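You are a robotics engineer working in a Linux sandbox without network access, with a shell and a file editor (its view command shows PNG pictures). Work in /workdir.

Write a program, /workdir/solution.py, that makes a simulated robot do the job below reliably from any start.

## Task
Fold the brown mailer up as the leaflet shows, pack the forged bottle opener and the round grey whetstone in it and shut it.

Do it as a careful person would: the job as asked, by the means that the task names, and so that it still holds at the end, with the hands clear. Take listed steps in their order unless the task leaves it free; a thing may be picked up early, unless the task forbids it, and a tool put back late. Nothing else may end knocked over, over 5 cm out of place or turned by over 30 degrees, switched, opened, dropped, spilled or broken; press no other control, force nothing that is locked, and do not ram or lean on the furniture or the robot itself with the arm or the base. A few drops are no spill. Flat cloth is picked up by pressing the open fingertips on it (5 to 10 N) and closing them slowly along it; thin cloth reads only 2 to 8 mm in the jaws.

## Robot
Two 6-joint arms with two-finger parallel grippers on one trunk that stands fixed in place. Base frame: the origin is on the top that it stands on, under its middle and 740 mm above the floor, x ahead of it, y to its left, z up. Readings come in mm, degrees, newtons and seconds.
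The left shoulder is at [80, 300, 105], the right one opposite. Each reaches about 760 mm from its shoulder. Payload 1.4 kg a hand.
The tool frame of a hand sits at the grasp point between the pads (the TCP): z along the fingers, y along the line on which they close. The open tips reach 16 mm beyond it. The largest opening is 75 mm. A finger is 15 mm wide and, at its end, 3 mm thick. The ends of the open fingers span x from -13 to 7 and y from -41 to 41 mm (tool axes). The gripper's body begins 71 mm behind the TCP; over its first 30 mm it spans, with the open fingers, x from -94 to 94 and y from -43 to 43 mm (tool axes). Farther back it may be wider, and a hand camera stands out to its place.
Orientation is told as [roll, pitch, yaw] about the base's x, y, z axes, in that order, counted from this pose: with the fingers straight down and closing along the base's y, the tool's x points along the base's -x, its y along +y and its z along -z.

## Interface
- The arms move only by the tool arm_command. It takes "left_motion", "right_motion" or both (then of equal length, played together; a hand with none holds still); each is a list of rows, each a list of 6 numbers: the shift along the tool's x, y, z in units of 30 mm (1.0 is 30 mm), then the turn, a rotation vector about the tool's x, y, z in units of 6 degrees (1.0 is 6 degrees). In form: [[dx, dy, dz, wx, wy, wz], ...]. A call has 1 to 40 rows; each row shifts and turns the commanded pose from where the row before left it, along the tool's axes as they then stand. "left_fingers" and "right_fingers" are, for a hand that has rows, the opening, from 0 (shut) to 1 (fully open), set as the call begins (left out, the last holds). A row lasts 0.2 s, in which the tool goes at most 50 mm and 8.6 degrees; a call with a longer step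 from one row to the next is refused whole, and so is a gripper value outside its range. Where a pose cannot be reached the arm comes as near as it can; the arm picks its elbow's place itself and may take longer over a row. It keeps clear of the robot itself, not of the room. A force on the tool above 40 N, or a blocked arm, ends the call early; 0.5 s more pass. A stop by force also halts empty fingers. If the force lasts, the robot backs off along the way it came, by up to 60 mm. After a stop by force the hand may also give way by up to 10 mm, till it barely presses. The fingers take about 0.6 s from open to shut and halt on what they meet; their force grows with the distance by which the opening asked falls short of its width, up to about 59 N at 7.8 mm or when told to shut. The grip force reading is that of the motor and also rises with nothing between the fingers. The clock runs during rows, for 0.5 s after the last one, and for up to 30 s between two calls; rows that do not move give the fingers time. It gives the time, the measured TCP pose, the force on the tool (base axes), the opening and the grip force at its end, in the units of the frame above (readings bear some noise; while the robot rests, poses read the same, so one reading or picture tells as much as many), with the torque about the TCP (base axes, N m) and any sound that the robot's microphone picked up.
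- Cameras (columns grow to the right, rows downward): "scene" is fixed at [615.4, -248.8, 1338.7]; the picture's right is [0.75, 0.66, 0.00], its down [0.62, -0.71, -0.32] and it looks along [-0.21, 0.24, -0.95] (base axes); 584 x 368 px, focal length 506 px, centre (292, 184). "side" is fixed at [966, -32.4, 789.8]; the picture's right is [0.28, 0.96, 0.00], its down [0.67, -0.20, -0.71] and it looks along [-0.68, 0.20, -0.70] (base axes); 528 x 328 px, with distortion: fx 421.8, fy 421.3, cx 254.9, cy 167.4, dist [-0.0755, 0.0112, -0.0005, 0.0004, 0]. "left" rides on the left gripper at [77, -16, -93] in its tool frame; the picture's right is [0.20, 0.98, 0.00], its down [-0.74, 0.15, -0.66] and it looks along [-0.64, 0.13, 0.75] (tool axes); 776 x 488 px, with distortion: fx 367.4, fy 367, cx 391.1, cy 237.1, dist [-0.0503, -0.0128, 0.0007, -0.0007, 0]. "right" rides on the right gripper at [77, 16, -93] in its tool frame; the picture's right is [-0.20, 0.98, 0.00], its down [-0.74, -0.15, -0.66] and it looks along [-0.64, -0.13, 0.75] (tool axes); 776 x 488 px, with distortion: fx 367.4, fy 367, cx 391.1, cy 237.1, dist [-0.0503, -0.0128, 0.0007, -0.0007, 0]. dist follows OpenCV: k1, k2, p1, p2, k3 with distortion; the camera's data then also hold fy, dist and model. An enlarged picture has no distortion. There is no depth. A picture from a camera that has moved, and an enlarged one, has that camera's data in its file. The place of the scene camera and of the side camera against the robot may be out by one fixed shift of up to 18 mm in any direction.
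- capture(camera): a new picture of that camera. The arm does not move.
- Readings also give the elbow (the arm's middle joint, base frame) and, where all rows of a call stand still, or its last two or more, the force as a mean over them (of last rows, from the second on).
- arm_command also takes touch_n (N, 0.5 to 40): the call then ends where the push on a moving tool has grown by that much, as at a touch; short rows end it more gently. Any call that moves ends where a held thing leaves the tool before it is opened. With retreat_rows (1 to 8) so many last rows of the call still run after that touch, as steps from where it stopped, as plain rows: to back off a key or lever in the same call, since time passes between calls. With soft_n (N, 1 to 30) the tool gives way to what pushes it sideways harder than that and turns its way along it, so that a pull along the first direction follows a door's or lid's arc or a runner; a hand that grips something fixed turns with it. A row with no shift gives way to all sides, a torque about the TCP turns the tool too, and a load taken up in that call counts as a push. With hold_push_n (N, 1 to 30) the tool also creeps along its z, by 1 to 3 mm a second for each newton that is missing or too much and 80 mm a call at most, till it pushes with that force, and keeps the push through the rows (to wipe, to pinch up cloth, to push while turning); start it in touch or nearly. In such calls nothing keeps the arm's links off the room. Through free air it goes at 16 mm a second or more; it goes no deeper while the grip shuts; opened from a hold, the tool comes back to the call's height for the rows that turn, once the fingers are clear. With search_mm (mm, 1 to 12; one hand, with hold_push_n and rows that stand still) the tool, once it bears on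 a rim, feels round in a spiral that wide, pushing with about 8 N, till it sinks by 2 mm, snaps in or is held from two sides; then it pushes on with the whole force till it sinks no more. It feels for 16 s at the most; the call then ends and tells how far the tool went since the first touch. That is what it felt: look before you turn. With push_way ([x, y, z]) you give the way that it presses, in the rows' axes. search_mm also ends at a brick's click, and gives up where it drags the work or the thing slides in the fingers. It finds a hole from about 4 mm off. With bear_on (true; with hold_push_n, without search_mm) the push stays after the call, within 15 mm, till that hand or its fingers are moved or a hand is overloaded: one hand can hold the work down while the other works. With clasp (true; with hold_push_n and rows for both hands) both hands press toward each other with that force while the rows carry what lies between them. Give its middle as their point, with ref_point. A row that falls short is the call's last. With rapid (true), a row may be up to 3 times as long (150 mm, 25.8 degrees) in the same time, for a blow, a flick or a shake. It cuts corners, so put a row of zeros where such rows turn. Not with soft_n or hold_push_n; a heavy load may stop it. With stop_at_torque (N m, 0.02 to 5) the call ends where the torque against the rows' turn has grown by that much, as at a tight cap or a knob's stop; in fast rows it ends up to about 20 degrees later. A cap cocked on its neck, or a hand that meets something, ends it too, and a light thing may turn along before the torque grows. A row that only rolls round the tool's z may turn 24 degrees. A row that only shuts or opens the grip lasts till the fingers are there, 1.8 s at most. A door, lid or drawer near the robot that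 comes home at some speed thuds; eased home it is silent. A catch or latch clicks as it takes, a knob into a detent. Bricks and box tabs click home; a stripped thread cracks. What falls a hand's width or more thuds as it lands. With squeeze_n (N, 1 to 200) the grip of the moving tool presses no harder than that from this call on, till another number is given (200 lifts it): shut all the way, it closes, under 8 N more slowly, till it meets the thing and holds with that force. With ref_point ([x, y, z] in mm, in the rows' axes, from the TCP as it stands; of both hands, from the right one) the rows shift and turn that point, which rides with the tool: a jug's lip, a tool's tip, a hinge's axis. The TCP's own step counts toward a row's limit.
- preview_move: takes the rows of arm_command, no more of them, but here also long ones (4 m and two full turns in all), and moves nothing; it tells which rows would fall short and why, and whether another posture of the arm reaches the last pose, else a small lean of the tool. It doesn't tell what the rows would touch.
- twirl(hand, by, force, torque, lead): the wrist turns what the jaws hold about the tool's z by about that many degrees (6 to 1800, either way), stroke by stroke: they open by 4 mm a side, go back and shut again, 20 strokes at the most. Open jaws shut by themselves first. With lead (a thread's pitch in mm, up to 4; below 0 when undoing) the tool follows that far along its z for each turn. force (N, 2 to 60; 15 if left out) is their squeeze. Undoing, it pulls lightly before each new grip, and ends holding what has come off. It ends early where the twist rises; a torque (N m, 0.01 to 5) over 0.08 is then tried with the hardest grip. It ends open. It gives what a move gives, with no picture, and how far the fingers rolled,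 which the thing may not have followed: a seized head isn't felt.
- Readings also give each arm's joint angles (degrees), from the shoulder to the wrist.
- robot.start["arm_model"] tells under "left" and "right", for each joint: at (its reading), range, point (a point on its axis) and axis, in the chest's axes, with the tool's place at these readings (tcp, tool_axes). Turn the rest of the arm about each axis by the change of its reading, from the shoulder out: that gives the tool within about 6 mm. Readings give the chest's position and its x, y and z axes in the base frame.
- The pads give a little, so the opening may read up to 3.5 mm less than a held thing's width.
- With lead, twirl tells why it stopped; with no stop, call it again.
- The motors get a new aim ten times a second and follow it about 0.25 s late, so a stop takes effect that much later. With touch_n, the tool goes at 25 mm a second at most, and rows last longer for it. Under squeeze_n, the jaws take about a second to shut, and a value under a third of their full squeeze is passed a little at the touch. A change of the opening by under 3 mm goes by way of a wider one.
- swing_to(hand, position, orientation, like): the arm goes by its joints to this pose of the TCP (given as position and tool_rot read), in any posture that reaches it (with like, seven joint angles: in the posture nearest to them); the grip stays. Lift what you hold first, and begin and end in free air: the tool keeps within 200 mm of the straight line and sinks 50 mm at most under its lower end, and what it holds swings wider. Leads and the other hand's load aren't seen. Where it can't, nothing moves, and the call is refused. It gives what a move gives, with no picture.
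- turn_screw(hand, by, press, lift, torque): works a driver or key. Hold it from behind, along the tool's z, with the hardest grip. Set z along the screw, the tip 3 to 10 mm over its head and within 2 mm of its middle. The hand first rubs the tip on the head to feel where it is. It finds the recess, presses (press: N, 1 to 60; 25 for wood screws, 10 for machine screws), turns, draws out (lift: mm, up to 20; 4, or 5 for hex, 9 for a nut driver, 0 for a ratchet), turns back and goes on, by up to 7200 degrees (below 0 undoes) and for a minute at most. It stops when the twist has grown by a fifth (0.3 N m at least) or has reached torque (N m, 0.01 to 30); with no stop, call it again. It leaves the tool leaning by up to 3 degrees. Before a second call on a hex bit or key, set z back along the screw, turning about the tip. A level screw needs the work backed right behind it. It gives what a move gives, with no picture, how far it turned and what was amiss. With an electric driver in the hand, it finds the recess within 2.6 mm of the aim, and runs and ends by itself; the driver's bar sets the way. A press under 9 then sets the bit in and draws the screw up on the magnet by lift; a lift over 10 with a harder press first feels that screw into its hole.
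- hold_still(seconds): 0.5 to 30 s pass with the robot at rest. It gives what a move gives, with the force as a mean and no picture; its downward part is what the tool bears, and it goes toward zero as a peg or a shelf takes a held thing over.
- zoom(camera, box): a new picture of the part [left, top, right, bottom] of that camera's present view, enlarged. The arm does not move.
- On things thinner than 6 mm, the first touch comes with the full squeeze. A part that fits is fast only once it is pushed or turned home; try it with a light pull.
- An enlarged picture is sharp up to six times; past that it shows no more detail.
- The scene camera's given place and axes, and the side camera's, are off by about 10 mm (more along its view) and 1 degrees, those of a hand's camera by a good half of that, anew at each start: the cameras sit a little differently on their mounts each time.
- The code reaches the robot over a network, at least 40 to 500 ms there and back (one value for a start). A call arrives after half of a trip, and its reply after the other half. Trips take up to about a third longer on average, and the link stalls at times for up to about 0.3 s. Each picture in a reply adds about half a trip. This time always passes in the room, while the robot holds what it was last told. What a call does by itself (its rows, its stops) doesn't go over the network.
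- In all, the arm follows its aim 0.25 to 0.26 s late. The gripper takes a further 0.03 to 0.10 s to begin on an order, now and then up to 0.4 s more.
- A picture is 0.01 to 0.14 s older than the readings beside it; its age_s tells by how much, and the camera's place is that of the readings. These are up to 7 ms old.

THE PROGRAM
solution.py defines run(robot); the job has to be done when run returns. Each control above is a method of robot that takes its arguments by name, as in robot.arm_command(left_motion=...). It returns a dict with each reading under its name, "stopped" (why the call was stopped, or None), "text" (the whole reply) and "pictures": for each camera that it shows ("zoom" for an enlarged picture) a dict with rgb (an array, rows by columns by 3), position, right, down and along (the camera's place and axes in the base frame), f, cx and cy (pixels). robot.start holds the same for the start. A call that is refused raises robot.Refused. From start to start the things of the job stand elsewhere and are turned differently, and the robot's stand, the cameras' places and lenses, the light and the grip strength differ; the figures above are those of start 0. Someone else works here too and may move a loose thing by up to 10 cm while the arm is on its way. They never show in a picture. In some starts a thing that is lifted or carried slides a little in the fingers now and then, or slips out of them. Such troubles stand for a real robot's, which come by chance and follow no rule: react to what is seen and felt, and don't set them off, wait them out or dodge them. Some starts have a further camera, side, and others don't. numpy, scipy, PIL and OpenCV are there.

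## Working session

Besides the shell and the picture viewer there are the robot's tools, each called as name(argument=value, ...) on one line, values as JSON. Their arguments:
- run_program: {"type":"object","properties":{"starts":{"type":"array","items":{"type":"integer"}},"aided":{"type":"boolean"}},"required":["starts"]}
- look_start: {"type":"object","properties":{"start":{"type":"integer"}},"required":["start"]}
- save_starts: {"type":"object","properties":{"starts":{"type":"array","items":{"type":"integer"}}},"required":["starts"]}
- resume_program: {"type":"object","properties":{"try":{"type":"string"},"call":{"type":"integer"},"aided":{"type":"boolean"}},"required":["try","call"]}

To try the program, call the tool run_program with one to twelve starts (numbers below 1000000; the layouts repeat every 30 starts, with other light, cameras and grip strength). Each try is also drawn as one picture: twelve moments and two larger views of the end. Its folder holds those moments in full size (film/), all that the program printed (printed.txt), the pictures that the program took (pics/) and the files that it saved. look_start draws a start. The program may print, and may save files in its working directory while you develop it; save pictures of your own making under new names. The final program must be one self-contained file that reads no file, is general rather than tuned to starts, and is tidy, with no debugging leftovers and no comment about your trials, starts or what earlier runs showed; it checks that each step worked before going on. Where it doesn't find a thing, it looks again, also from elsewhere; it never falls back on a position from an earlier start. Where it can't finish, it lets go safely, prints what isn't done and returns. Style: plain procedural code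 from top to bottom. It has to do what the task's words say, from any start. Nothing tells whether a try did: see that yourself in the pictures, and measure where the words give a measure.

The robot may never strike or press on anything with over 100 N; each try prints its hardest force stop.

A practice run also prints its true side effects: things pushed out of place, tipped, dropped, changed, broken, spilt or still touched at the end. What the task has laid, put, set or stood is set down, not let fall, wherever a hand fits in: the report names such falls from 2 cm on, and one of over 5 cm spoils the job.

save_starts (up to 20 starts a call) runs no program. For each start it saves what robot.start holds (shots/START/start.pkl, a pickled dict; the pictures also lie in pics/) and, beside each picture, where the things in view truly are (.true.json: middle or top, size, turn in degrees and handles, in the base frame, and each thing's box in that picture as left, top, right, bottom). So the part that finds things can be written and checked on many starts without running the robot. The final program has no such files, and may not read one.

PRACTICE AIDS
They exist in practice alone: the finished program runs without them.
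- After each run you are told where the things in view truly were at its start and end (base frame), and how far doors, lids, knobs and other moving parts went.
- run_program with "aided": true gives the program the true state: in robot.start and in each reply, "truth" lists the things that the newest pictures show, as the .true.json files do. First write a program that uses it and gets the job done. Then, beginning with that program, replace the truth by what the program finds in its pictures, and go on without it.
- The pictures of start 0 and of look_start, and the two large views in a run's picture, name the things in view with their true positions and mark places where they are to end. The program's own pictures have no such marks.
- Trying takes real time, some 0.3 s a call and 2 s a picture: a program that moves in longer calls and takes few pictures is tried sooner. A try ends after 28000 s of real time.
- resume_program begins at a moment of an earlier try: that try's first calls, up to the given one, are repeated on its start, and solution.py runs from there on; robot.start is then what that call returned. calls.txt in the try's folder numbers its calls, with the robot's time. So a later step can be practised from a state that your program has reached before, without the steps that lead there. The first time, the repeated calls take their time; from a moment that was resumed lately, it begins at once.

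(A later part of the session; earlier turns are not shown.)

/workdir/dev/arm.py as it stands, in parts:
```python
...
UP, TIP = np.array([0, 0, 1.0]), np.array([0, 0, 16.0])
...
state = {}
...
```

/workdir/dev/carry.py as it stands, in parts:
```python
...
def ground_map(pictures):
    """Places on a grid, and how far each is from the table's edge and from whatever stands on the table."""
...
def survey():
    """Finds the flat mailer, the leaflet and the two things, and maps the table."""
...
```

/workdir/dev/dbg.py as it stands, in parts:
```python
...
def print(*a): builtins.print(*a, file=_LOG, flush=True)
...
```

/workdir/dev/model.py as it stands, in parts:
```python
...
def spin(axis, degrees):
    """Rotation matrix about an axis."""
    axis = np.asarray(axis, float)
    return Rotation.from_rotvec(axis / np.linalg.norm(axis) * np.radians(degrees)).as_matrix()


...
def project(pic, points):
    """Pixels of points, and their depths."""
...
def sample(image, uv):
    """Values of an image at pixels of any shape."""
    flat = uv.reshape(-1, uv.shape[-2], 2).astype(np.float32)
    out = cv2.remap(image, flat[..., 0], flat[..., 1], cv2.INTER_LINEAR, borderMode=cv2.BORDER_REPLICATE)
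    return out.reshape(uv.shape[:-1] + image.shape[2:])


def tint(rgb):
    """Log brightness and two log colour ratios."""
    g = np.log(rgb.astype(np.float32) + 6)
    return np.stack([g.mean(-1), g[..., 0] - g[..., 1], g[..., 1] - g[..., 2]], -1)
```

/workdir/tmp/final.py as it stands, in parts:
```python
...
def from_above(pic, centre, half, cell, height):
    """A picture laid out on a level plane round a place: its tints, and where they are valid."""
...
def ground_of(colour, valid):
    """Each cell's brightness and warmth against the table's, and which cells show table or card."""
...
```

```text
truly, at the start (base frame, mm): brown mailer middle [405.0, 160.0, 2.0], turned 46.0 degrees; forged bottle opener middle [181.0, -115.0, 9.0], turned -111.0 degrees; brown mailer inside top [402.0, 163.0, 3.0], turned 46.0 degrees; round grey whetstone middle [496.0, 382.0, 9.0], turned 129.0 degrees; brown mailer right back ear middle [430.0, 301.0, 2.0], turned to 0.0 degrees (shut 90.0, open 0.0); brown mailer right lid wing middle [364.0, 351.0, 2.0], turned to 0.0 degrees (shut 90.0, open 0.0); brown mailer back wall middle [346.0, 217.0, 2.0], turned to -0.0 degrees (shut 90.0, open 0.0); brown mailer right outer wall middle [494.0, 251.0, 2.0], turned to -0.0 degrees (shut 90.0, open 0.0); brown mailer lid middle [289.0, 274.0, 2.0], turned to -0.0 degrees (shut 90.0, open 0.0); brown mailer right wall top middle [517.0, 275.0, 2.0], turned to 0.0 degrees (shut 90.0, open 0.0); brown mailer right inner wall middle [540.0, 298.0, 2.0], turned to 0.0 degrees (shut 90.0, open 0.0); brown mailer tuck flap middle [234.0, 327.0, 2.0], turned to -0.0 degrees (shut 90.0, open 0.0); brown mailer right front ear middle [545.0, 188.0, 2.0], turned to -0.0 degrees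 (shut 90.0, open 0.0); brown mailer front wall middle [463.0, 103.0, 2.0], turned to -0.0 degrees (shut 90.0, open 0.0); brown mailer left lid wing middle [212.0, 196.0, 2.0], turned to 0.0 degrees (shut 90.0, open 0.0); brown mailer left back ear middle [265.0, 132.0, 2.0], turned to 0.0 degrees (shut 90.0, open 0.0)
truly, at the end (base frame, mm): brown mailer middle [405.0, 160.0, 2.0], turned 46.0 degrees; forged bottle opener middle [181.0, -115.0, 9.0], turned -111.0 degrees; brown mailer inside top [402.0, 163.0, 3.0], turned 46.0 degrees; round grey whetstone middle [496.0, 382.0, 9.0], turned 129.0 degrees; brown mailer right back ear middle [430.0, 301.0, 2.0], turned to 0.0 degrees (shut 90.0, open 0.0); brown mailer right lid wing middle [364.0, 351.0, 2.0], turned to 0.0 degrees (shut 90.0, open 0.0); brown mailer back wall middle [346.0, 217.0, 2.0], turned to -0.0 degrees (shut 90.0, open 0.0); brown mailer lid middle [289.0, 274.0, 2.0], turned to -0.0 degrees (shut 90.0, open 0.0); brown mailer right outer wall middle [494.0, 251.0, 2.0], turned to -0.0 degrees (shut 90.0, open 0.0); brown mailer right wall top middle [517.0, 275.0, 2.0], turned to 0.0 degrees (shut 90.0, open 0.0); leaflet middle [284.0, 556.0, 133.0], turned 30.0 degrees; brown mailer right inner wall middle [540.0, 298.0, 2.0], turned to 0.0 degrees (shut 90.0, open 0.0); brown mailer tuck flap middle [234.0, 327.0, 2.0], turned to -0.0 degrees (shut 90.0, open 0.0); brown mailer right front ear middle [545.0, 188.0, 2.0], turned to -0.0 degrees (shut 90.0, open 0.0); brown mailer left lid wing middle [212.0, 196.0, 2.0], turned to 0.0 degrees (shut 90.0, open 0.0); brown mailer left back ear middle [265.0, 132.0, 2.0], turned to 0.0 degrees (shut 90.0, open 0.0)
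truly, parts that move: brown mailer right back ear turns from 90 (shut) to 0 (open) degrees: 0 at the start, 0 to 0 on the way, 0 at the end; brown mailer right lid wing turns from 90 (shut) to 0 (open) degrees: 0 at the start, 0 to 0 on the way, 0 at the end; brown mailer back wall turns from 90 (shut) to 0 (open) degrees: -0 at the start, -0 to -0 on the way, -0 at the end; brown mailer right outer wall turns from 90 (shut) to 0 (open) degrees: -0 at the start, -0 to -0 on the way, -0 at the end; brown mailer lid turns from 90 (shut) to 0 (open) degrees: -0 at the start, -0 to -0 on the way, -0 at the end; brown mailer right wall top turns from 90 (shut) to 0 (open) degrees: 0 at the start, 0 to 0 on the way, 0 at the end; brown mailer right inner wall turns from 90 (shut) to 0 (open) degrees: 0 at the start, 0 to 0 on the way, 0 at the end; brown mailer tuck flap turns from 90 (shut) to 0 (open) degrees: -0 at the start, -0 to -0 on the way, -0 at the end

start 112: the program ran to its end; ended at 97 s after 51 calls; force stops 0; side effects: none; picture: runs/075_start112/film.png
truly, at the start (base frame, mm): brown mailer middle [405.0, 160.0, 2.0], turned 46.0 degrees; forged bottle opener middle [181.0, -115.0, 9.0], turned -111.0 degrees; brown mailer inside top [402.0, 163.0, 3.0], turned 46.0 degrees; round grey whetstone middle [496.0, 382.0, 9.0], turned 129.0 degrees; brown mailer right back ear middle [430.0, 301.0, 2.0], turned to 0.0 degrees (shut 90.0, open 0.0); brown mailer right lid wing middle [364.0, 351.0, 2.0], turned to 0.0 degrees (shut 90.0, open 0.0); brown mailer back wall middle [346.0, 217.0, 2.0], turned to -0.0 degrees (shut 90.0, open 0.0); brown mailer right outer wall middle [494.0, 251.0, 2.0], turned to -0.0 degrees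 (shut 90.0, open 0.0); brown mailer lid middle [289.0, 274.0, 2.0], turned to -0.0 degrees (shut 90.0, open 0.0); brown mailer right wall top middle [517.0, 275.0, 2.0], turned to 0.0 degrees (shut 90.0, open 0.0); brown mailer right inner wall middle [540.0, 298.0, 2.0], turned to 0.0 degrees (shut 90.0, open 0.0); brown mailer tuck flap middle [234.0, 327.0, 2.0], turned to -0.0 degrees (shut 90.0, open 0.0); brown mailer right front ear middle [545.0, 188.0, 2.0], turned to -0.0 degrees (shut 90.0, open 0.0); brown mailer front wall middle [463.0, 103.0, 2.0], turned to -0.0 degrees (shut 90.0, open 0.0); brown mailer left lid wing middle [212.0, 196.0, 2.0], turned to 0.0 degrees (shut 90.0, open 0.0); brown mailer left back ear middle [265.0, 132.0, 2.0], turned to 0.0 degrees (shut 90.0, open 0.0)
truly, at the end (base frame, mm): brown mailer middle [405.0, 160.0, 2.0], turned 46.0 degrees; forged bottle opener middle [181.0, -115.0, 9.0], turned -111.0 degrees; brown mailer inside top [402.0, 163.0, 3.0], turned 46.0 degrees; round grey whetstone middle [496.0, 382.0, 9.0], turned 129.0 degrees; brown mailer right back ear middle [430.0, 301.0, 2.0], turned to 0.0 degrees (shut 90.0, open 0.0); brown mailer right lid wing middle [364.0, 351.0, 2.0], turned to 0.0 degrees (shut 90.0, open 0.0); brown mailer back wall middle [346.0, 217.0, 2.0], turned to -0.0 degrees (shut 90.0, open 0.0); brown mailer lid middle [289.0, 274.0, 2.0], turned to -0.0 degrees (shut 90.0, open 0.0); brown mailer right outer wall middle [494.0, 251.0, 2.0], turned to -0.0 degrees (shut 90.0, open 0.0); brown mailer right wall top middle [517.0, 275.0, 2.0], turned to 0.0 degrees (shut 90.0, open 0.0); leaflet middle [284.0, 556.0, 133.0], turned 30.0 degrees; brown mailer right inner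 wall middle [540.0, 298.0, 2.0], turned to 0.0 degrees (shut 90.0, open 0.0); brown mailer tuck flap middle [234.0, 327.0, 2.0], turned to -0.0 degrees (shut 90.0, open 0.0); brown mailer right front ear middle [545.0, 188.0, 2.0], turned to -0.0 degrees (shut 90.0, open 0.0); brown mailer left lid wing middle [212.0, 196.0, 2.0], turned to 0.0 degrees (shut 90.0, open 0.0); brown mailer left back ear middle [265.0, 132.0, 2.0], turned to 0.0 degrees (shut 90.0, open 0.0)
truly, parts that move: brown mailer right back ear turns from 90 (shut) to 0 (open) degrees: 0 at the start, 0 to 0 on the way, 0 at the end; brown mailer right lid wing turns from 90 (shut) to 0 (open) degrees: 0 at the start, 0 to 0 on the way, 0 at the end; brown mailer back wall turns from 90 (shut) to 0 (open) degrees: -0 at the start, -0 to -0 on the way, -0 at the end; brown mailer right outer wall turns from 90 (shut) to 0 (open) degrees: -0 at the start, -0 to -0 on the way, -0 at the end; brown mailer lid turns from 90 (shut) to 0 (open) degrees: -0 at the start, -0 to -0 on the way, -0 at the end; brown mailer right wall top turns from 90 (shut) to 0 (open) degrees: 0 at the start, 0 to 0 on the way, 0 at the end; brown mailer right inner wall turns from 90 (shut) to 0 (open) degrees: 0 at the start, 0 to 0 on the way, 0 at the end; brown mailer tuck flap turns from 90 (shut) to 0 (open) degrees: -0 at the start, -0 to -0 on the way, -0 at the end

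start 136: the program ran to its end; ended at 165 s after 78 calls; force stops 0; side effects: none; picture: runs/075_start136/film.png
truly, at the start (base frame, mm): brown mailer middle [193.0, 226.0, 2.0], turned 93.0 degrees; forged bottle opener middle [180.0, -188.0, 9.0], turned -104.0 degrees; brown mailer inside top [189.0, 226.0, 3.0], turned 93.0 degrees; round grey whetstone middle [81.0, 469.0, 9.0], turned 105.0 degrees; brown mailer front wall middle [275.0, 230.0, 2.0], turned to -0.0 degrees (shut 90.0, open 0.0); brown mailer right front ear middle [268.0, 348.0, 2.0], turned to -0.0 degrees (shut 90.0, open 0.0); brown mailer left front ear middle [280.0, 112.0, 2.0], turned to -0.0 degrees (shut 90.0, open 0.0); brown mailer right outer wall middle [187.0, 354.0, 2.0], turned to -0.0 degrees (shut 90.0, open 0.0); brown mailer right wall top middle [186.0, 387.0, 2.0], turned to 0.0 degrees (shut 90.0, open 0.0); brown mailer right inner wall middle [184.0, 419.0, 2.0], turned to 0.0 degrees (shut 90.0, open 0.0); brown mailer left outer wall middle [200.0, 98.0, 2.0], turned to -0.0 degrees (shut 90.0, open 0.0); brown mailer right back ear middle [107.0, 340.0, 2.0], turned to 0.0 degrees (shut 90.0, open 0.0); brown mailer back wall middle [111.0, 222.0, 2.0], turned to -0.0 degrees (shut 90.0, open 0.0); brown mailer left wall top middle [201.0, 65.0, 2.0], turned to 0.0 degrees (shut 90.0, open 0.0); brown mailer left inner wall middle [203.0, 33.0, 2.0], turned to 0.0 degrees (shut 90.0, open 0.0); brown mailer left back ear middle [119.0, 104.0, 2.0], turned to 0.0 degrees (shut 90.0, open 0.0)
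truly, at the end (base frame, mm): brown mailer middle [193.0, 226.0, 2.0], turned 93.0 degrees; forged bottle opener middle [180.0, -188.0, 9.0], turned -104.0 degrees; brown mailer inside top [189.0, 226.0, 3.0], turned 93.0 degrees; round grey whetstone middle [81.0, 469.0, 9.0], turned 105.0 degrees; brown mailer right front ear middle [268.0, 348.0, 2.0], turned to -0.0 degrees (shut 90.0, open 0.0); brown mailer front wall middle [275.0, 230.0, 2.0], turned to -0.0 degrees (shut 90.0, open 0.0); brown mailer right outer wall middle [187.0, 354.0, 2.0], turned to -0.0 degrees (shut 90.0, open 0.0); brown mailer left front ear middle [280.0, 112.0, 2.0], turned to -0.0 degrees (shut 90.0, open 0.0); brown mailer right wall top middle [186.0, 387.0, 2.0], turned to 0.0 degrees (shut 90.0, open 0.0); brown mailer right inner wall middle [184.0, 419.0, 2.0], turned to 0.0 degrees (shut 90.0, open 0.0)
truly, parts that move: brown mailer front wall turns from 90 (shut) to 0 (open) degrees: -0 at the start, -0 to -0 on the way, -0 at the end; brown mailer right front ear turns from 90 (shut) to 0 (open) degrees: -0 at the start, -0 to -0 on the way, -0 at the end; brown mailer left front ear turns from 90 (shut) to 0 (open) degrees: -0 at the start, -0 to -0 on the way, -0 at the end; brown mailer right outer wall turns from 90 (shut) to 0 (open) degrees: -0 at the start, -0 to -0 on the way, -0 at the end; brown mailer right wall top turns from 90 (shut) to 0 (open) degrees: 0 at the start, 0 to 0 on the way, 0 at the end; brown mailer right inner wall turns from 90 (shut) to 0 (open) degrees: 0 at the start, 0 to 0 on the way, 0 at the end; brown mailer left outer wall turns from 90 (shut) to 0 (open) degrees: -0 at the start, -0 to -0 on the way, -0 at the end; brown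 mailer right back ear turns from 90 (shut) to 0 (open) degrees: 0 at the start, 0 to 0 on the way, 0 at the end

start 64: the program ran to its end; ended at 190 s after 86 calls; force stops 0; side effects: none; picture: runs/075_start64/film.png
truly, at the start (base frame, mm): brown mailer middle [171.0, -89.0, 2.0], turned 83.0 degrees; forged bottle opener middle [152.0, -447.0, 9.0], turned 9.0 degrees; brown mailer inside top [167.0, -88.0, 3.0], turned 83.0 degrees; round grey whetstone middle [24.0, 115.0, 9.0], turned 121.0 degrees; brown mailer left front ear middle [237.0, -216.0, 2.0], turned to -0.0 degrees (shut 90.0, open 0.0); brown mailer front wall middle [252.0, -99.0, 2.0], turned to -0.0 degrees (shut 90.0, open 0.0); brown mailer left inner wall middle [148.0, -281.0, 2.0], turned to 0.0 degrees (shut 90.0, open 0.0); brown mailer left wall top middle [152.0, -249.0, 2.0], turned to 0.0 degrees (shut 90.0, open 0.0); brown mailer left outer wall middle [156.0, -216.0, 2.0], turned to -0.0 degrees (shut 90.0, open 0.0); brown mailer right inner wall middle [194.0, 103.0, 2.0], turned to 0.0 degrees (shut 90.0, open 0.0); brown mailer right wall top middle [191.0, 71.0, 2.0], turned to 0.0 degrees (shut 90.0, open 0.0); brown mailer right front ear middle [265.0, 18.0, 2.0], turned to -0.0 degrees (shut 90.0, open 0.0); brown mailer right outer wall middle [187.0, 38.0, 2.0], turned to -0.0 degrees (shut 90.0, open 0.0); brown mailer left back ear middle [77.0, -196.0, 2.0], turned to 0.0 degrees (shut 90.0, open 0.0); brown mailer back wall middle [90.0, -79.0, 2.0], turned to -0.0 degrees (shut 90.0, open 0.0); brown mailer right back ear middle [105.0, 38.0, 2.0], turned to 0.0 degrees (shut 90.0, open 0.0)
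truly, at the end (base frame, mm): brown mailer middle [171.0, -89.0, 2.0], turned 83.0 degrees; forged bottle opener middle [152.0, -447.0, 9.0], turned 9.0 degrees; brown mailer inside top [167.0, -88.0, 3.0], turned 83.0 degrees; round grey whetstone middle [24.0, 115.0, 9.0], turned 121.0 degrees; brown mailer left front ear middle [237.0, -216.0, 2.0], turned to -0.0 degrees (shut 90.0, open 0.0); brown mailer left inner wall middle [148.0, -281.0, 2.0], turned to 0.0 degrees (shut 90.0, open 0.0); brown mailer left wall top middle [152.0, -249.0, 2.0], turned to 0.0 degrees (shut 90.0, open 0.0); brown mailer front wall middle [252.0, -99.0, 2.0], turned to -0.0 degrees (shut 90.0, open 0.0); brown mailer left outer wall middle [156.0, -216.0, 2.0], turned to -0.0 degrees (shut 90.0, open 0.0)
truly, parts that move: brown mailer left front ear turns from 90 (shut) to 0 (open) degrees: -0 at the start, -0 to -0 on the way, -0 at the end; brown mailer front wall turns from 90 (shut) to 0 (open) degrees: -0 at the start, -0 to -0 on the way, -0 at the end; brown mailer left inner wall turns from 90 (shut) to 0 (open) degrees: 0 at the start, 0 to 0 on the way, 0 at the end; brown mailer left wall top turns from 90 (shut) to 0 (open) degrees: 0 at the start, 0 to 0 on the way, 0 at the end; brown mailer left outer wall turns from 90 (shut) to 0 (open) degrees: -0 at the start, -0 to -0 on the way, -0 at the end; brown mailer right inner wall turns from 90 (shut) to 0 (open) degrees: 0 at the start, 0 to 0 on the way, 0 at the end; brown mailer right wall top turns from 90 (shut) to 0 (open) degrees: 0 at the start, 0 to 0 on the way, 0 at the end; brown mailer right front ear turns from 90 (shut) to 0 (open) degrees: -0 at the start, -0 to -0 on the way, -0 at the end

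start 86: the program ran to its end; ended at 120 s after 51 calls; force stops 0; side effects: none; picture: runs/075_start86/film.png
truly, at the start (base frame, mm): brown mailer middle [181.0, 28.0, 2.0], turned 66.0 degrees; forged bottle opener middle [218.0, -428.0, 9.0], turned -115.0 degrees; brown mailer inside top [177.0, 30.0, 3.0], turned 66.0 degrees; round grey whetstone middle [204.0, 360.0, 9.0], turned 132.0 degrees; brown mailer right inner wall middle [260.0, 204.0, 2.0], turned to 0.0 degrees (shut 90.0, open 0.0); brown mailer right wall top middle [247.0, 175.0, 2.0], turned to 0.0 degrees (shut 90.0, open 0.0); brown mailer right front ear middle [302.0, 103.0, 2.0], turned to -0.0 degrees (shut 90.0, open 0.0); brown mailer right outer wall middle [233.0, 145.0, 2.0], turned to -0.0 degrees (shut 90.0, open 0.0); brown mailer right back ear middle [155.0, 169.0, 2.0], turned to 0.0 degrees (shut 90.0, open 0.0); brown mailer front wall middle [255.0, -5.0, 2.0], turned to -0.0 degrees (shut 90.0, open 0.0); brown mailer right lid wing middle [77.0, 194.0, 2.0], turned to 0.0 degrees (shut 90.0, open 0.0); brown mailer left front ear middle [206.0, -112.0, 2.0], turned to -0.0 degrees (shut 90.0, open 0.0); brown mailer left inner wall middle [101.0, -148.0, 2.0], turned to 0.0 degrees (shut 90.0, open 0.0); brown mailer back wall middle [106.0, 62.0, 2.0], turned to -0.0 degrees (shut 90.0, open 0.0); brown mailer left wall top middle [115.0, -118.0, 2.0], turned to 0.0 degrees (shut 90.0, open 0.0); brown mailer left outer wall middle [128.0, -89.0, 2.0], turned to -0.0 degrees (shut 90.0, open 0.0)
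truly, at the end (base frame, mm): brown mailer middle [181.0, 28.0, 2.0], turned 66.0 degrees; forged bottle opener middle [218.0, -428.0, 9.0], turned -115.0 degrees; brown mailer inside top [177.0, 30.0, 3.0], turned 66.0 degrees; round grey whetstone middle [204.0, 360.0, 9.0], turned 132.0 degrees; brown mailer right inner wall middle [260.0, 204.0, 2.0], turned to 0.0 degrees (shut 90.0, open 0.0); brown mailer right wall top middle [247.0, 175.0, 2.0], turned to 0.0 degrees (shut 90.0, open 0.0); brown mailer right front ear middle [302.0, 103.0, 2.0], turned to -0.0 degrees (shut 90.0, open 0.0); brown mailer right outer wall middle [233.0, 145.0, 2.0], turned to -0.0 degrees (shut 90.0, open 0.0)
truly, parts that move: brown mailer right inner wall turns from 90 (shut) to 0 (open) degrees: 0 at the start, 0 to 0 on the way, 0 at the end; brown mailer right wall top turns from 90 (shut) to 0 (open) degrees: 0 at the start, 0 to 0 on the way, 0 at the end; brown mailer right front ear turns from 90 (shut) to 0 (open) degrees: -0 at the start, -0 to -0 on the way, -0 at the end; brown mailer right outer wall turns from 90 (shut) to 0 (open) degrees: -0 at the start, -0 to -0 on the way, -0 at the end; brown mailer right back ear turns from 90 (shut) to 0 (open) degrees: 0 at the start, 0 to 0 on the way, 0 at the end; brown mailer front wall turns from 90 (shut) to 0 (open) degrees: -0 at the start, -0 to -0 on the way, -0 at the end; brown mailer right lid wing turns from 90 (shut) to 0 (open) degrees: 0 at the start, 0 to 0 on the way, 0 at the end; brown mailer left front ear turns from 90 (shut) to 0 (open) degrees: -0 at the start, -0 to -0 on the way, -0 at the end

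start 74: the program ran to its end; ended at 92 s after 52 calls; force stops 0; side effects: none; picture: runs/075_start74/film.png
truly, at the start (base frame, mm): brown mailer middle [406.0, 73.0, 2.0], turned 26.0 degrees; forged bottle opener middle [61.0, -53.0, 9.0], turned 45.0 degrees; brown mailer inside top [404.0, 76.0, 3.0], turned 26.0 degrees; round grey whetstone middle [652.0, 276.0, 9.0], turned -3.0 degrees; brown mailer right lid wing middle [433.0, 267.0, 2.0], turned to 0.0 degrees (shut 90.0, open 0.0); brown mailer tuck flap middle [302.0, 288.0, 2.0], turned to -0.0 degrees (shut 90.0, open 0.0); brown mailer lid middle [335.0, 219.0, 2.0], turned to -0.0 degrees (shut 90.0, open 0.0); brown mailer right back ear middle [477.0, 197.0, 2.0], turned to 0.0 degrees (shut 90.0, open 0.0); brown mailer back wall middle [370.0, 147.0, 2.0], turned to -0.0 degrees (shut 90.0, open 0.0); brown mailer left lid wing middle [238.0, 172.0, 2.0], turned to 0.0 degrees (shut 90.0, open 0.0); brown mailer right outer wall middle [521.0, 128.0, 2.0], turned to -0.0 degrees (shut 90.0, open 0.0); brown mailer right wall top middle [551.0, 143.0, 2.0], turned to 0.0 degrees (shut 90.0, open 0.0); brown mailer right inner wall middle [580.0, 157.0, 2.0], turned to 0.0 degrees (shut 90.0, open 0.0); brown mailer left back ear middle [265.0, 94.0, 2.0], turned to 0.0 degrees (shut 90.0, open 0.0); brown mailer left front ear middle [335.0, -51.0, 2.0], turned to -0.0 degrees (shut 90.0, open 0.0); leaflet middle [396.0, 588.0, 133.0], turned 59.0 degrees
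truly, at the end (base frame, mm): brown mailer middle [406.0, 73.0, 2.0], turned 26.0 degrees; forged bottle opener middle [61.0, -53.0, 9.0], turned 45.0 degrees; brown mailer inside top [404.0, 76.0, 3.0], turned 26.0 degrees; round grey whetstone middle [652.0, 276.0, 9.0], turned -3.0 degrees; brown mailer right lid wing middle [433.0, 267.0, 2.0], turned to 0.0 degrees (shut 90.0, open 0.0); brown mailer tuck flap middle [302.0, 288.0, 2.0], turned to -0.0 degrees (shut 90.0, open 0.0); brown mailer lid middle [335.0, 219.0, 2.0], turned to -0.0 degrees (shut 90.0, open 0.0); brown mailer right back ear middle [477.0, 197.0, 2.0], turned to 0.0 degrees (shut 90.0, open 0.0); brown mailer back wall middle [370.0, 147.0, 2.0], turned to -0.0 degrees (shut 90.0, open 0.0); leaflet middle [396.0, 588.0, 133.0], turned 59.0 degrees; brown mailer left lid wing middle [238.0, 172.0, 2.0], turned to 0.0 degrees (shut 90.0, open 0.0); brown mailer right outer wall middle [521.0, 128.0, 2.0], turned to -0.0 degrees (shut 90.0, open 0.0); brown mailer right wall top middle [551.0, 143.0, 2.0], turned to 0.0 degrees (shut 90.0, open 0.0); brown mailer right inner wall middle [580.0, 157.0, 2.0], turned to 0.0 degrees (shut 90.0, open 0.0); brown mailer left back ear middle [265.0, 94.0, 2.0], turned to 0.0 degrees (shut 90.0, open 0.0)
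truly, parts that move: brown mailer right lid wing turns from 90 (shut) to 0 (open) degrees: 0 at the start, 0 to 0 on the way, 0 at the end; brown mailer tuck flap turns from 90 (shut) to 0 (open) degrees: -0 at the start, -0 to -0 on the way, -0 at the end; brown mailer lid turns from 90 (shut) to 0 (open) degrees: -0 at the start, -0 to -0 on the way, -0 at the end; brown mailer right back ear turns from 90 (shut) to 0 (open) degrees: 0 at the start, 0 to 0 on the way, 0 at the end; brown mailer back wall turns from 90 (shut) to 0 (open) degrees: -0 at the start, -0 to -0 on the way, -0 at the end; brown mailer left lid wing turns from 90 (shut) to 0 (open) degrees: 0 at the start, 0 to 0 on the way, 0 at the end; brown mailer right outer wall turns from 90 (shut) to 0 (open) degrees: -0 at the start, -0 to -0 on the way, -0 at the end; brown mailer right wall top turns from 90 (shut) to 0 (open) degrees: 0 at the start, 0 to 0 on the way, 0 at the end
```

```bash
cd /workdir; cat > tmp/l0.py <<'E'
import sys,pickle,glob,numpy as np,json
exec(open('/workdir/dev/clear.py').read())
def say(*a): pass
shot=fine=mark=say
exec(open('/workdir/dev/find.py').read()); exec(open('/workdir/dev/carry.py').read())
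def load(d):
    D=pickle.load(open(d+'/survey.pkl','rb')); state.update(D['S'])
    pics=[]
    for cam in state['shift']:
        first,now=D['P'][cam][0],D['P'][cam][1]
        raw=first['position']
        pics+=[{**p,'position':raw+state['shift'][cam]} for p in (now,first)]
    t=D['truth'].get('leaflet')
    true=None
    if t: true=np.r_[np.array(t['centre'][:2])+spin(UP,t['yaw'])[:2,:2]@[0,-85],t['yaw']]
    return D,pics,true
RUNS=sorted(glob.glob('/workdir/runs/075_*'))
E
cat > tmp/l1.py <<'E'
exec(open('/workdir/tmp/l0.py').read())
rows=[]
for d in RUNS:
    D,pics,true=load(d)
    if d.endswith(('147','136','77')):
        grid,room=ground_map(pics); grid2,room2=ground_map(pics+[p for p in D['L'] if p['rgb'].shape[1]>700])
        ims=[]
        for p in (pics[0],pics[-1]):
            steps=np.arange(-800,801,5.); x,y=np.meshgrid(300+steps,steps); uv,dep=project(p,np.stack([x,y,0*x],-1)); uv=np.clip(uv,-10,2000).astype(np.float32)
            ims.append(cv2.remap(p['rgb'][:,:,::-1].copy(),uv[...,0],uv[...,1],1))
        for r in (room,room2): ims.append(cv2.resize(cv2.applyColorMap(np.clip(r*1.5,0,255).astype(np.uint8),cv2.COLORMAP_JET),(321,321)))
        rows.append(np.hstack([i[::-1] for i in ims]))
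    print(d[-8:],None if true is None else true.round(),[ '%d,%d,%d/%.2f'%(*f,s) if f is not None else '-' for f,s in map(find_leaflet,pics)])
cv2.imwrite('/workdir/tmp/a.png',np.vstack(rows))
E
time python3 tmp/l1.py
```

```text
start112 [326. 482.  30.] ['450,530,28/0.62', '220,660,220/0.62', '330,480,28/0.55', '310,490,28/0.58']
start136 None ['-90,290,76/0.76', '-80,290,76/0.89', '-110,280,72/0.37', '280,-490,48/0.36']
start140 [300. 494.  47.] ['410,370,176/0.44', '250,610,192/0.57', '-220,-640,48/0.26', '40,-520,216/0.26']
start147 None ['-130,320,92/0.80', '-130,320,92/0.90', '-90,-70,168/0.23', '-160,370,92/0.51']
start152 [404. 490.  32.] ['510,550,32/0.59', '510,550,32/0.59', '120,-490,340/0.29', '160,-170,96/0.28']
_start21 None ['-120,40,80/0.66', '-120,40,80/0.66', '-220,160,96/0.48', '-120,60,80/0.67']
_start60 [328. 433.  28.] ['340,420,28/0.50', '-10,220,216/0.43', '200,-240,88/0.21', '450,500,32/0.54']
_start64 None ['-120,0,84/0.60', '-120,0,84/0.60', '-90,-170,24/0.38', '-130,-10,84/0.56']
_start74 [469. 544.  59.] ['470,550,56/0.76', '470,550,56/0.68', '-130,-130,304/0.26', '190,-10,104/0.31']
_start77 None ['-230,160,260/0.66', '-130,120,76/0.66', '-100,390,84/0.48', '-60,80,16/0.44']
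_start82 [326. 482.  30.] ['450,540,28/0.65', '230,650,212/0.70', '-220,-650,36/0.27', '-80,-300,216/0.24']
_start86 None ['-110,50,84/0.66', '-110,50,84/0.64', '-140,210,200/0.45', '-130,60,88/0.66']
real	0m11.891s
user	0m11.787s
sys	0m0.420s
```

View /workdir/tmp/a.png

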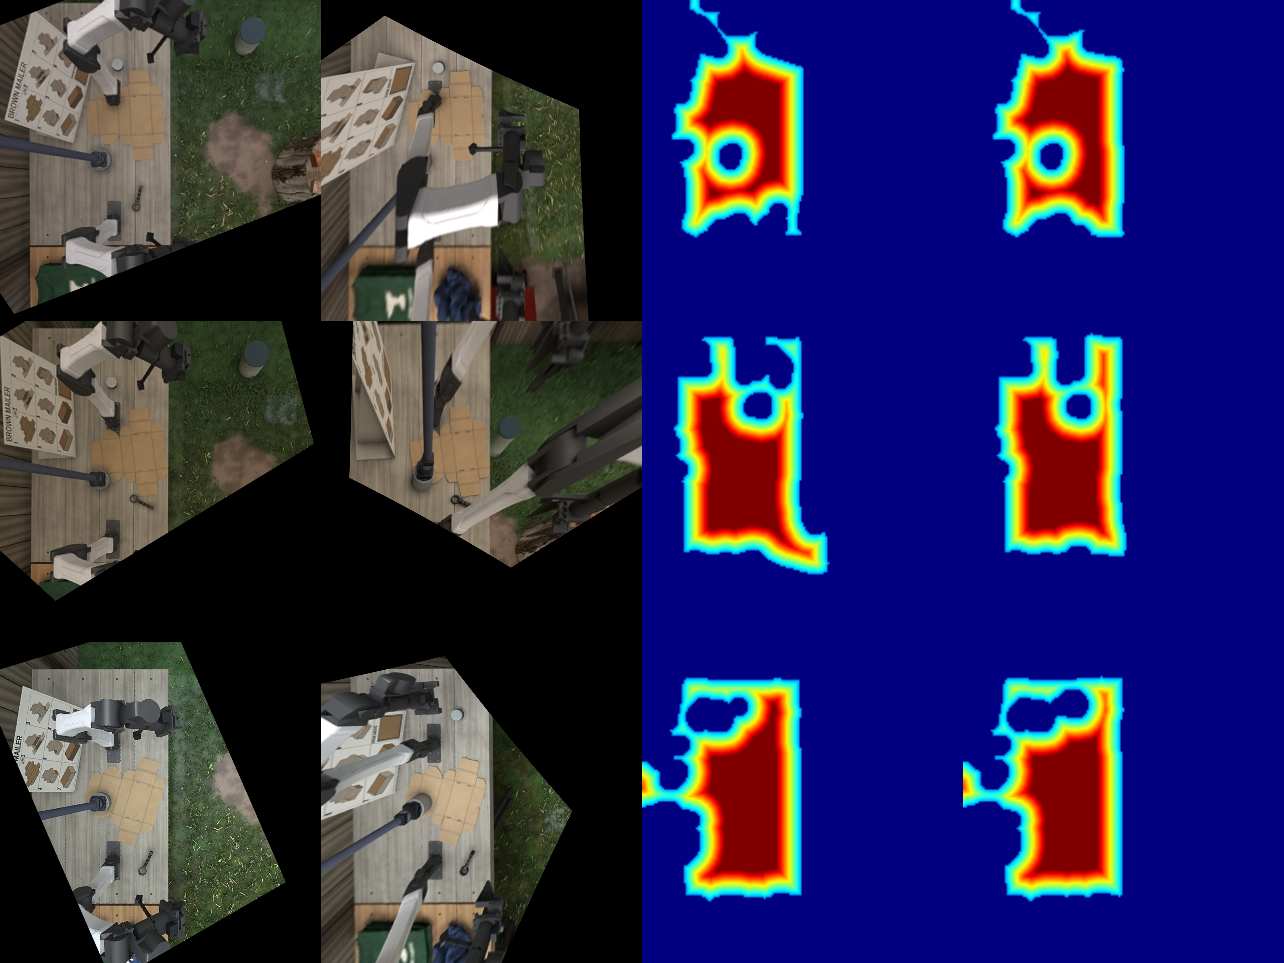

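```bash
cd /workdir; cat > tmp/l2.py <<'E'
exec(open('/workdir/tmp/l0.py').read())
def find_leaflet2(pictures,soft=0.5,top=3):
    cell, reach, pad, centre, marks = 10.0, 80, 28, np.array([200.0, 0]), []
    drawings, margins = [(x, -1.3) for x in (-150, -120, -15, 15, 120, 150)], [(x, 2) for x in (-200, -68, 68, 200)]
    rows = [(-22, [(x, -1.5) for x in range(-180, 181, 60)])] + [(up, drawings + margins) for up in (42, 133, 218)]
    for up, row in rows + [(up, [(x, 0.5) for x in range(-180, 181, 60)]) for up in (8, 90, 176)]:
        paper = seen = 0
        for pic in pictures:
            colour, valid = from_above(pic, centre, (reach + pad) * cell, cell, max(up, 0) * 0.89)
            if valid.sum()<300: continue
            light, warmth = ground_of(colour, valid)
            paper, seen = paper + np.clip((light - 3 * warmth - 0.2) / 0.15, -1, 1) * valid, seen + valid
        marks += [(paper / (seen + soft) * weight, np.array([x, up * (0.45 if up > 0 else 1), 0])) for x, weight in row]
    C=[]
    for yaw in range(0, 360, 4):
        shifts = [pad + np.round(spin(UP, yaw)[:2] @ point / cell).astype(int) for _, point in marks]
        scores = sum(paper[j:j + 2 * reach + 1, i:i + 2 * reach + 1] for (paper, _), (i, j) in zip(marks, shifts))
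        j, i = np.unravel_index(scores.argmax(), scores.shape)
        C.append((np.r_[centre + (np.array([i, j]) - reach) * cell, yaw], scores.max() / 70))
    C.sort(key=lambda m:-m[1]); b=C[0]
    n=next(c for c in C if np.linalg.norm(c[0][:2]-b[0][:2])>70)
    return '%d,%d,%d/%.2f(%.2f)'%(*b[0],b[1],n[1])
if __name__=='__main__':
  rows=[]
  for d in RUNS:
    D,pics,true=load(d); H=[p for p in D['L'] if p['rgb'].shape[1]>700]
    print(d[-4:],None if true is None else true.round(),'fixed',find_leaflet2(pics),'all',find_leaflet2(pics+H),'hand',find_leaflet2(H))
    if d.endswith(('152','140','77')): rows.append(np.hstack([cv2.resize((p['rgb']*(1-0.6*(p['mask'][...,None]>0))).astype(np.uint8)[:,:,::-1],(320,200)) for p in H[:4]]))
  cv2.imwrite('/workdir/tmp/a.png',np.vstack(rows))
E
time python3 tmp/l2.py 2>&1 | tail -14
```

```text
t112 [326. 482.  30.] fixed 330,480,28/0.55(0.40) all 330,480,28/0.48(0.30) hand 340,480,36/0.22(0.21)
t136 None fixed -90,290,76/0.45(0.28) all -90,290,76/0.45(0.28) hand 270,-620,144/0.22(0.21)
t140 [300. 494.  47.] fixed 450,380,172/0.28(0.26) all 310,500,48/0.25(0.23) hand 820,-780,160/0.17(0.17)
t147 None fixed -150,330,92/0.43(0.32) all -150,330,92/0.43(0.32) hand 160,-290,276/0.22(0.22)
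t152 [404. 490.  32.] fixed 120,-490,340/0.28(0.26) all 400,470,32/0.22(0.21) hand 530,-630,312/0.19(0.18)
rt21 None fixed -110,50,80/0.63(0.45) all -110,50,80/0.63(0.45) hand 250,-730,108/0.21(0.20)
rt60 [328. 433.  28.] fixed 340,430,28/0.38(0.27) all 330,430,32/0.29(0.25) hand 610,-740,88/0.21(0.18)
rt64 None fixed -130,-10,80/0.57(0.39) all -130,-10,80/0.57(0.39) hand 260,-680,84/0.21(0.21)
rt74 [469. 544.  59.] fixed 470,550,56/0.36(0.29) all 470,550,56/0.36(0.25) hand 440,660,56/0.32(0.31)
rt77 None fixed -110,250,80/0.58(0.51) all -110,250,80/0.58(0.51) hand 180,-550,308/0.22(0.21)
rt82 [326. 482.  30.] fixed 230,650,212/0.35(0.33) all 220,660,216/0.27(0.25) hand 440,-650,264/0.23(0.22)
rt86 None fixed -120,60,88/0.65(0.48) all -120,60,88/0.65(0.48) hand 190,-590,132/0.21(0.21)
real	0m28.398s
user	0m27.153s
sys	0m2.305s
```

View /workdir/tmp/a.png

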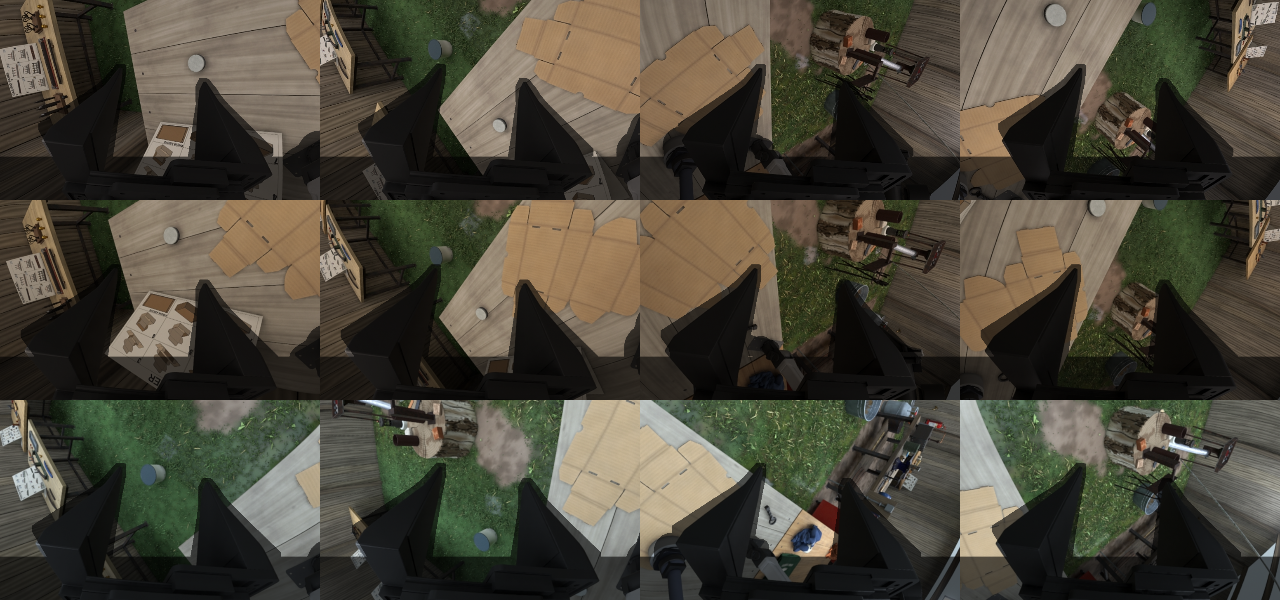

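```bash
cd /workdir; cat > tmp/l3.py <<'E'
exec(open('/workdir/tmp/l0.py').read())
def fl(pictures,soft=0.3,ew=-1.5,ex=232):
    cell, reach, pad, centre, marks = 10.0, 80, 28, np.array([200.0, 0]), []
    drawings, margins = [(x, -1.3) for x in (-150, -120, -15, 15, 120, 150)], [(x, 2) for x in (-200, -68, 68, 200)]
    ends=[(-ex,ew),(ex,ew)]
    rows = [(-22, [(x, -1.5) for x in range(-180, 181, 60)])] + [(up, drawings + margins+ends) for up in (42, 133, 218)]
    for up, row in rows + [(up, [(x, 0.5) for x in range(-180, 181, 60)]+ends) for up in (8, 90, 176)]:
        paper = seen = 0
        for pic in pictures:
            colour, valid = from_above(pic, centre, (reach + pad) * cell, cell, max(up, 0) * 0.89)
            if valid.sum()<300: continue
            light, warmth = ground_of(colour, valid)
            paper, seen = paper + np.clip((light - 3 * warmth - 0.2) / 0.15, -1, 1) * valid, seen + valid
        marks += [(paper / (seen + soft) * weight, np.array([x, up * (0.45 if up > 0 else 1), 0])) for x, weight in row]
    C=[]; steps=np.arange(-reach,reach+1)*cell
    sight=pictures[0]['position']-np.stack(np.broadcast_arrays(centre[0]+steps,centre[1]+steps[:,None],0),-1)
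    sight/=np.linalg.norm(sight,axis=-1,keepdims=True)
    for yaw in range(0, 360, 4):
        shifts = [pad + np.round(spin(UP, yaw)[:2] @ point / cell).astype(int) for _, point in marks]
        scores = sum(paper[j:j + 2 * reach + 1, i:i + 2 * reach + 1] for (paper, _), (i, j) in zip(marks, shifts))
        scores = scores*(sight@spin(UP,yaw)@[0,-0.89,0.45]>0.2)
        j, i = np.unravel_index(scores.argmax(), scores.shape)
        C.append((np.r_[centre + (np.array([i, j]) - reach) * cell, yaw], scores.max() / 88))
    C.sort(key=lambda m:-m[1]); b=C[0]
    n=next(c for c in C if np.linalg.norm(c[0][:2]-b[0][:2])>70)
    return '%d,%d,%d/%.2f(%.2f)'%(*b[0],b[1],n[1])
if __name__=='__main__':
  rows=[]
  for d in RUNS:
    D,pics,true=load(d); S=pics[:2]+[p for p in D['L'] if p['rgb'].shape[1]==584][1:]
    print(d[-4:],None if true is None else true.round(),'2scene',fl(pics[:2]),'4scene',fl(S),'+side',fl(S+pics[2:]),'single',*[fl([p]) for p in S[2:3]+pics[2:3]])
    if d.endswith(('152','140','82')): rows.append(np.hstack([cv2.resize((p['rgb']*(1-0.5*(p['mask'][...,None]>0))).astype(np.uint8)[:,:,::-1],(320,200)) for p in S[:3]+pics[2:3]]))
  cv2.imwrite('/workdir/tmp/a.png',np.vstack(rows))
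E
time python3 tmp/l3.py 2>&1 | tail -14
```

```text
t112 [326. 482.  30.] 2scene 330,480,28/0.54(0.40) 4scene 330,480,28/0.72(0.43) +side 330,480,28/0.70(0.44) single 330,480,28/0.64(0.38) 330,480,28/0.47(0.43)
t136 None 2scene -90,290,76/0.64(0.46) 4scene -90,300,76/0.55(0.40) +side -90,300,76/0.53(0.41) single -90,300,76/0.47(0.46) -110,280,72/0.35(0.34)
t140 [300. 494.  47.] 2scene 310,500,48/0.51(0.37) 4scene 310,510,48/0.67(0.41) +side 310,510,48/0.51(0.41) single 310,510,48/0.52(0.51) 160,-160,116/0.25(0.24)
t147 None 2scene -130,320,92/0.72(0.49) 4scene -130,320,92/0.61(0.49) +side -150,330,92/0.52(0.38) single -140,330,96/0.57(0.44) 300,-180,348/0.21(0.21)
t152 [404. 490.  32.] 2scene 400,480,32/0.52(0.44) 4scene 400,480,32/0.74(0.47) +side 400,480,32/0.53(0.40) single 400,480,32/0.65(0.42) 190,-100,124/0.27(0.27)
rt21 None 2scene -120,40,80/0.60(0.41) 4scene -120,40,80/0.65(0.44) +side -110,50,80/0.74(0.50) single -120,40,80/0.54(0.36) -230,0,80/0.40(0.38)
rt60 [328. 433.  28.] 2scene 230,360,32/0.41(0.39) 4scene 240,510,244/0.43(0.43) +side 340,430,28/0.50(0.37) single 60,130,40/0.33(0.26) 210,330,84/0.24(0.23)
rt64 None 2scene -120,0,84/0.55(0.41) 4scene -120,0,84/0.59(0.44) +side -130,-10,80/0.70(0.44) single -120,-10,80/0.51(0.37) -540,-350,100/0.30(0.29)
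rt74 [469. 544.  59.] 2scene 470,550,60/0.65(0.46) 4scene 470,550,56/0.73(0.51) +side 470,550,56/0.58(0.42) single 470,550,56/0.65(0.44) -120,-250,116/0.28(0.27)
rt77 None 2scene -120,260,84/0.57(0.46) 4scene -120,260,84/0.63(0.48) +side -110,250,80/0.69(0.57) single -120,260,84/0.49(0.34) -110,250,80/0.37(0.32)
rt82 [326. 482.  30.] 2scene 330,470,28/0.61(0.44) 4scene 330,470,28/0.82(0.51) +side 330,470,28/0.60(0.40) single 330,470,28/0.73(0.43) 80,-160,120/0.26(0.25)
rt86 None 2scene -110,50,84/0.63(0.47) 4scene -110,50,84/0.67(0.50) +side -120,60,88/0.75(0.48) single -110,50,84/0.56(0.41) -110,50,88/0.35(0.34)
real	0m20.579s
user	0m19.918s
sys	0m1.234s
```

View /workdir/tmp/a.png

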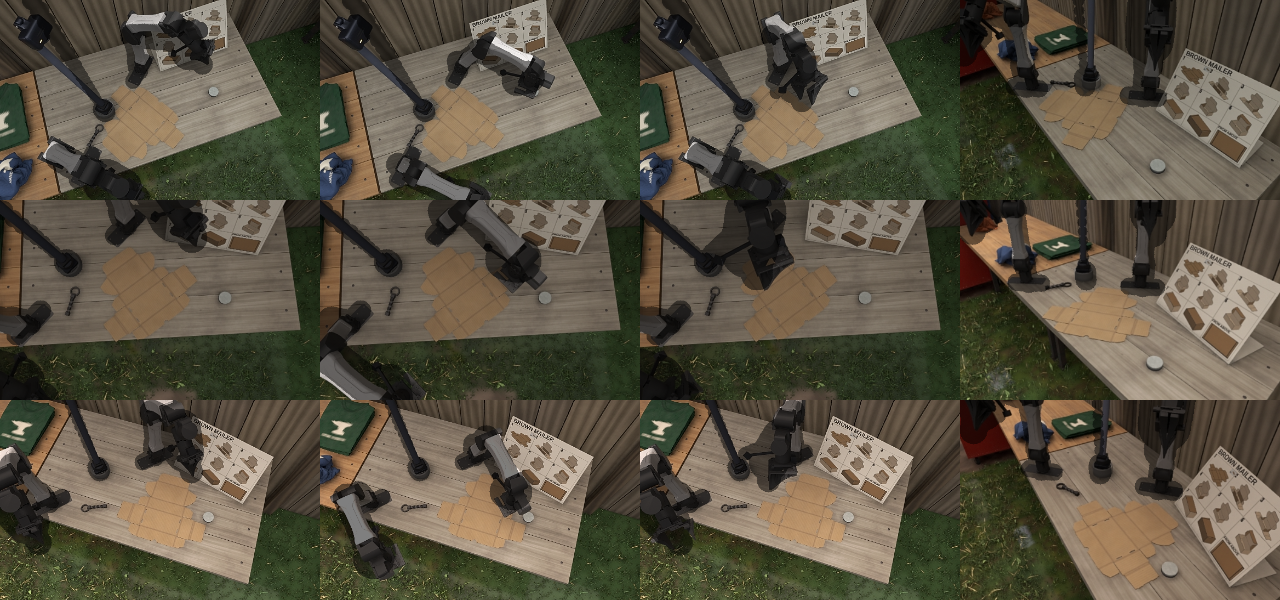

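```bash
cd /workdir; cat > tmp/l4.py <<'E'
exec(open('/workdir/tmp/l0.py').read())
rows=[]
for st,k in (('152',2),('82',2),('60',0),('60',2)):
    D,pics,true=load('/workdir/runs/075_start'+st); pic=pics[k]
    if k==0: pic=[p for p in D['L'] if p['rgb'].shape[1]==584][1]
    colour, valid = from_above(pic, np.array([200.,0]), 1080, 10., 118)
    light, warmth = ground_of(colour, valid)
    P=np.r_[true[:2],0]+np.array([[x,0.45*u,0.89*u] for x in(-200,-68,68,200) for u in (42,133,218)])@spin(UP,true[2]).T
    T=np.array([[500,300,0],[250,330,0],[10,150,0]])
    t=tint(cv2.GaussianBlur(pic['rgb'],(0,0),0.7))
    off=(colour[...,0]-light)[valid][0],(colour[...,1]+colour[...,2]-warmth)[valid][0]
    f=lambda Q:np.median([(c[0]-off[0],c[1]+c[2]-off[1]) for c in sample(t,project(pic,Q)[0][None])[0]],0)
    np.set_printoptions(precision=2); print(st,k,pic['position'].round(),'paper',f(P),'table',f(T),'off',np.array(off),state['shift'])
E
python3 tmp/l4.py
```

```text
152 2 [1185.  258.  615.] paper [0. 0.] table [-0.27  0.08] off [5.12 0.16] {'scene': array([-15.,   0.,   0.]), 'side': array([10., 15.,  0.])}
82 2 [1018.  331.  721.] paper [-0.02  0.01] table [-0.23  0.35] off [5.02 0.2 ] {'scene': array([ 0., -5.,  0.]), 'side': array([ 5., -5.,  0.])}
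60 0 [ 121. -190.  994.] paper [-0.38 -0.09] table [-0.01 -0.01] off [4.8  0.11] {'scene': array([20., -5.,  0.]), 'side': array([ 10., -10.,   0.])}
60 2 [1000.  -94.  754.] paper [-0.02 -0.  ] table [-0.27  0.06] off [5.13 0.05] {'scene': array([20., -5.,  0.]), 'side': array([ 10., -10.,   0.])}
```

```bash
cd /workdir; sed -e 's/def fl(pictures,soft=0.3,ew=-1.5,ex=232):/def fl(pictures,soft=0.3,ew=-1.5,ex=232,k=0.4,b=0.12,sc=0.1):\n    near=np.hypot(*np.ogrid[-108:109,-108:109])<42/' -e 's/ground_of(colour, valid)/ground_of(colour, valid \& near)/' -e 's/np.clip((light - 3 \* warmth - 0.2) \/ 0.15, -1, 1)/np.clip(np.minimum(k*light - 3 * warmth - b, light+0.7) \/ sc, -1, 1)/' tmp/l3.py | sed '/^if __name__/,$d' > tmp/l5.py; cat >> tmp/l5.py <<'E'
for d in RUNS:
    D,pics,true=load(d); S=pics[:2]+[p for p in D['L'] if p['rgb'].shape[1]==584][1:]
    print(d[-4:],*[fl(P,k=k,b=b,sc=sc) for k,b,sc in((1,.2,.15),(.4,.12,.1)) for P in (S,S+pics[2:])])
E
python3 tmp/l5.py 2>&1 | tail -12
```

```text
t112 330,480,28/0.79(0.46) 330,480,28/0.78(0.45) 330,480,28/0.80(0.46) 330,480,28/0.79(0.46)
t136 -90,300,76/0.69(0.50) -90,290,76/0.69(0.50) -90,290,76/0.70(0.49) -90,290,76/0.70(0.50)
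t140 310,510,48/0.66(0.41) 300,500,48/0.78(0.40) 310,510,48/0.70(0.44) 300,500,48/0.81(0.42)
t147 -130,320,92/0.75(0.53) -150,330,92/0.67(0.47) -130,320,92/0.76(0.52) -150,330,92/0.67(0.46)
t152 400,480,32/0.75(0.48) 400,480,32/0.82(0.55) 400,480,32/0.74(0.49) 400,480,32/0.83(0.55)
rt21 -120,40,80/0.63(0.46) -110,50,80/0.73(0.52) -120,40,80/0.68(0.56) -110,50,80/0.75(0.51)
rt60 220,370,28/0.43(0.43) 340,430,28/0.73(0.44) 220,370,28/0.43(0.40) 340,430,28/0.72(0.42)
rt64 -120,0,84/0.58(0.44) -130,-10,80/0.68(0.43) -120,0,84/0.58(0.44) -130,0,84/0.71(0.44)
rt74 470,550,56/0.80(0.51) 470,550,56/0.81(0.42) 470,550,56/0.83(0.52) 470,550,56/0.83(0.42)
rt77 -120,260,84/0.63(0.44) -110,250,80/0.68(0.55) -110,260,80/0.65(0.41) -110,260,80/0.70(0.55)
rt82 330,470,28/0.82(0.51) 330,480,28/0.79(0.47) 330,470,28/0.81(0.51) 330,480,28/0.82(0.46)
rt86 -110,50,84/0.68(0.49) -120,60,88/0.75(0.48) -130,60,84/0.66(0.49) -130,60,84/0.76(0.48)
```

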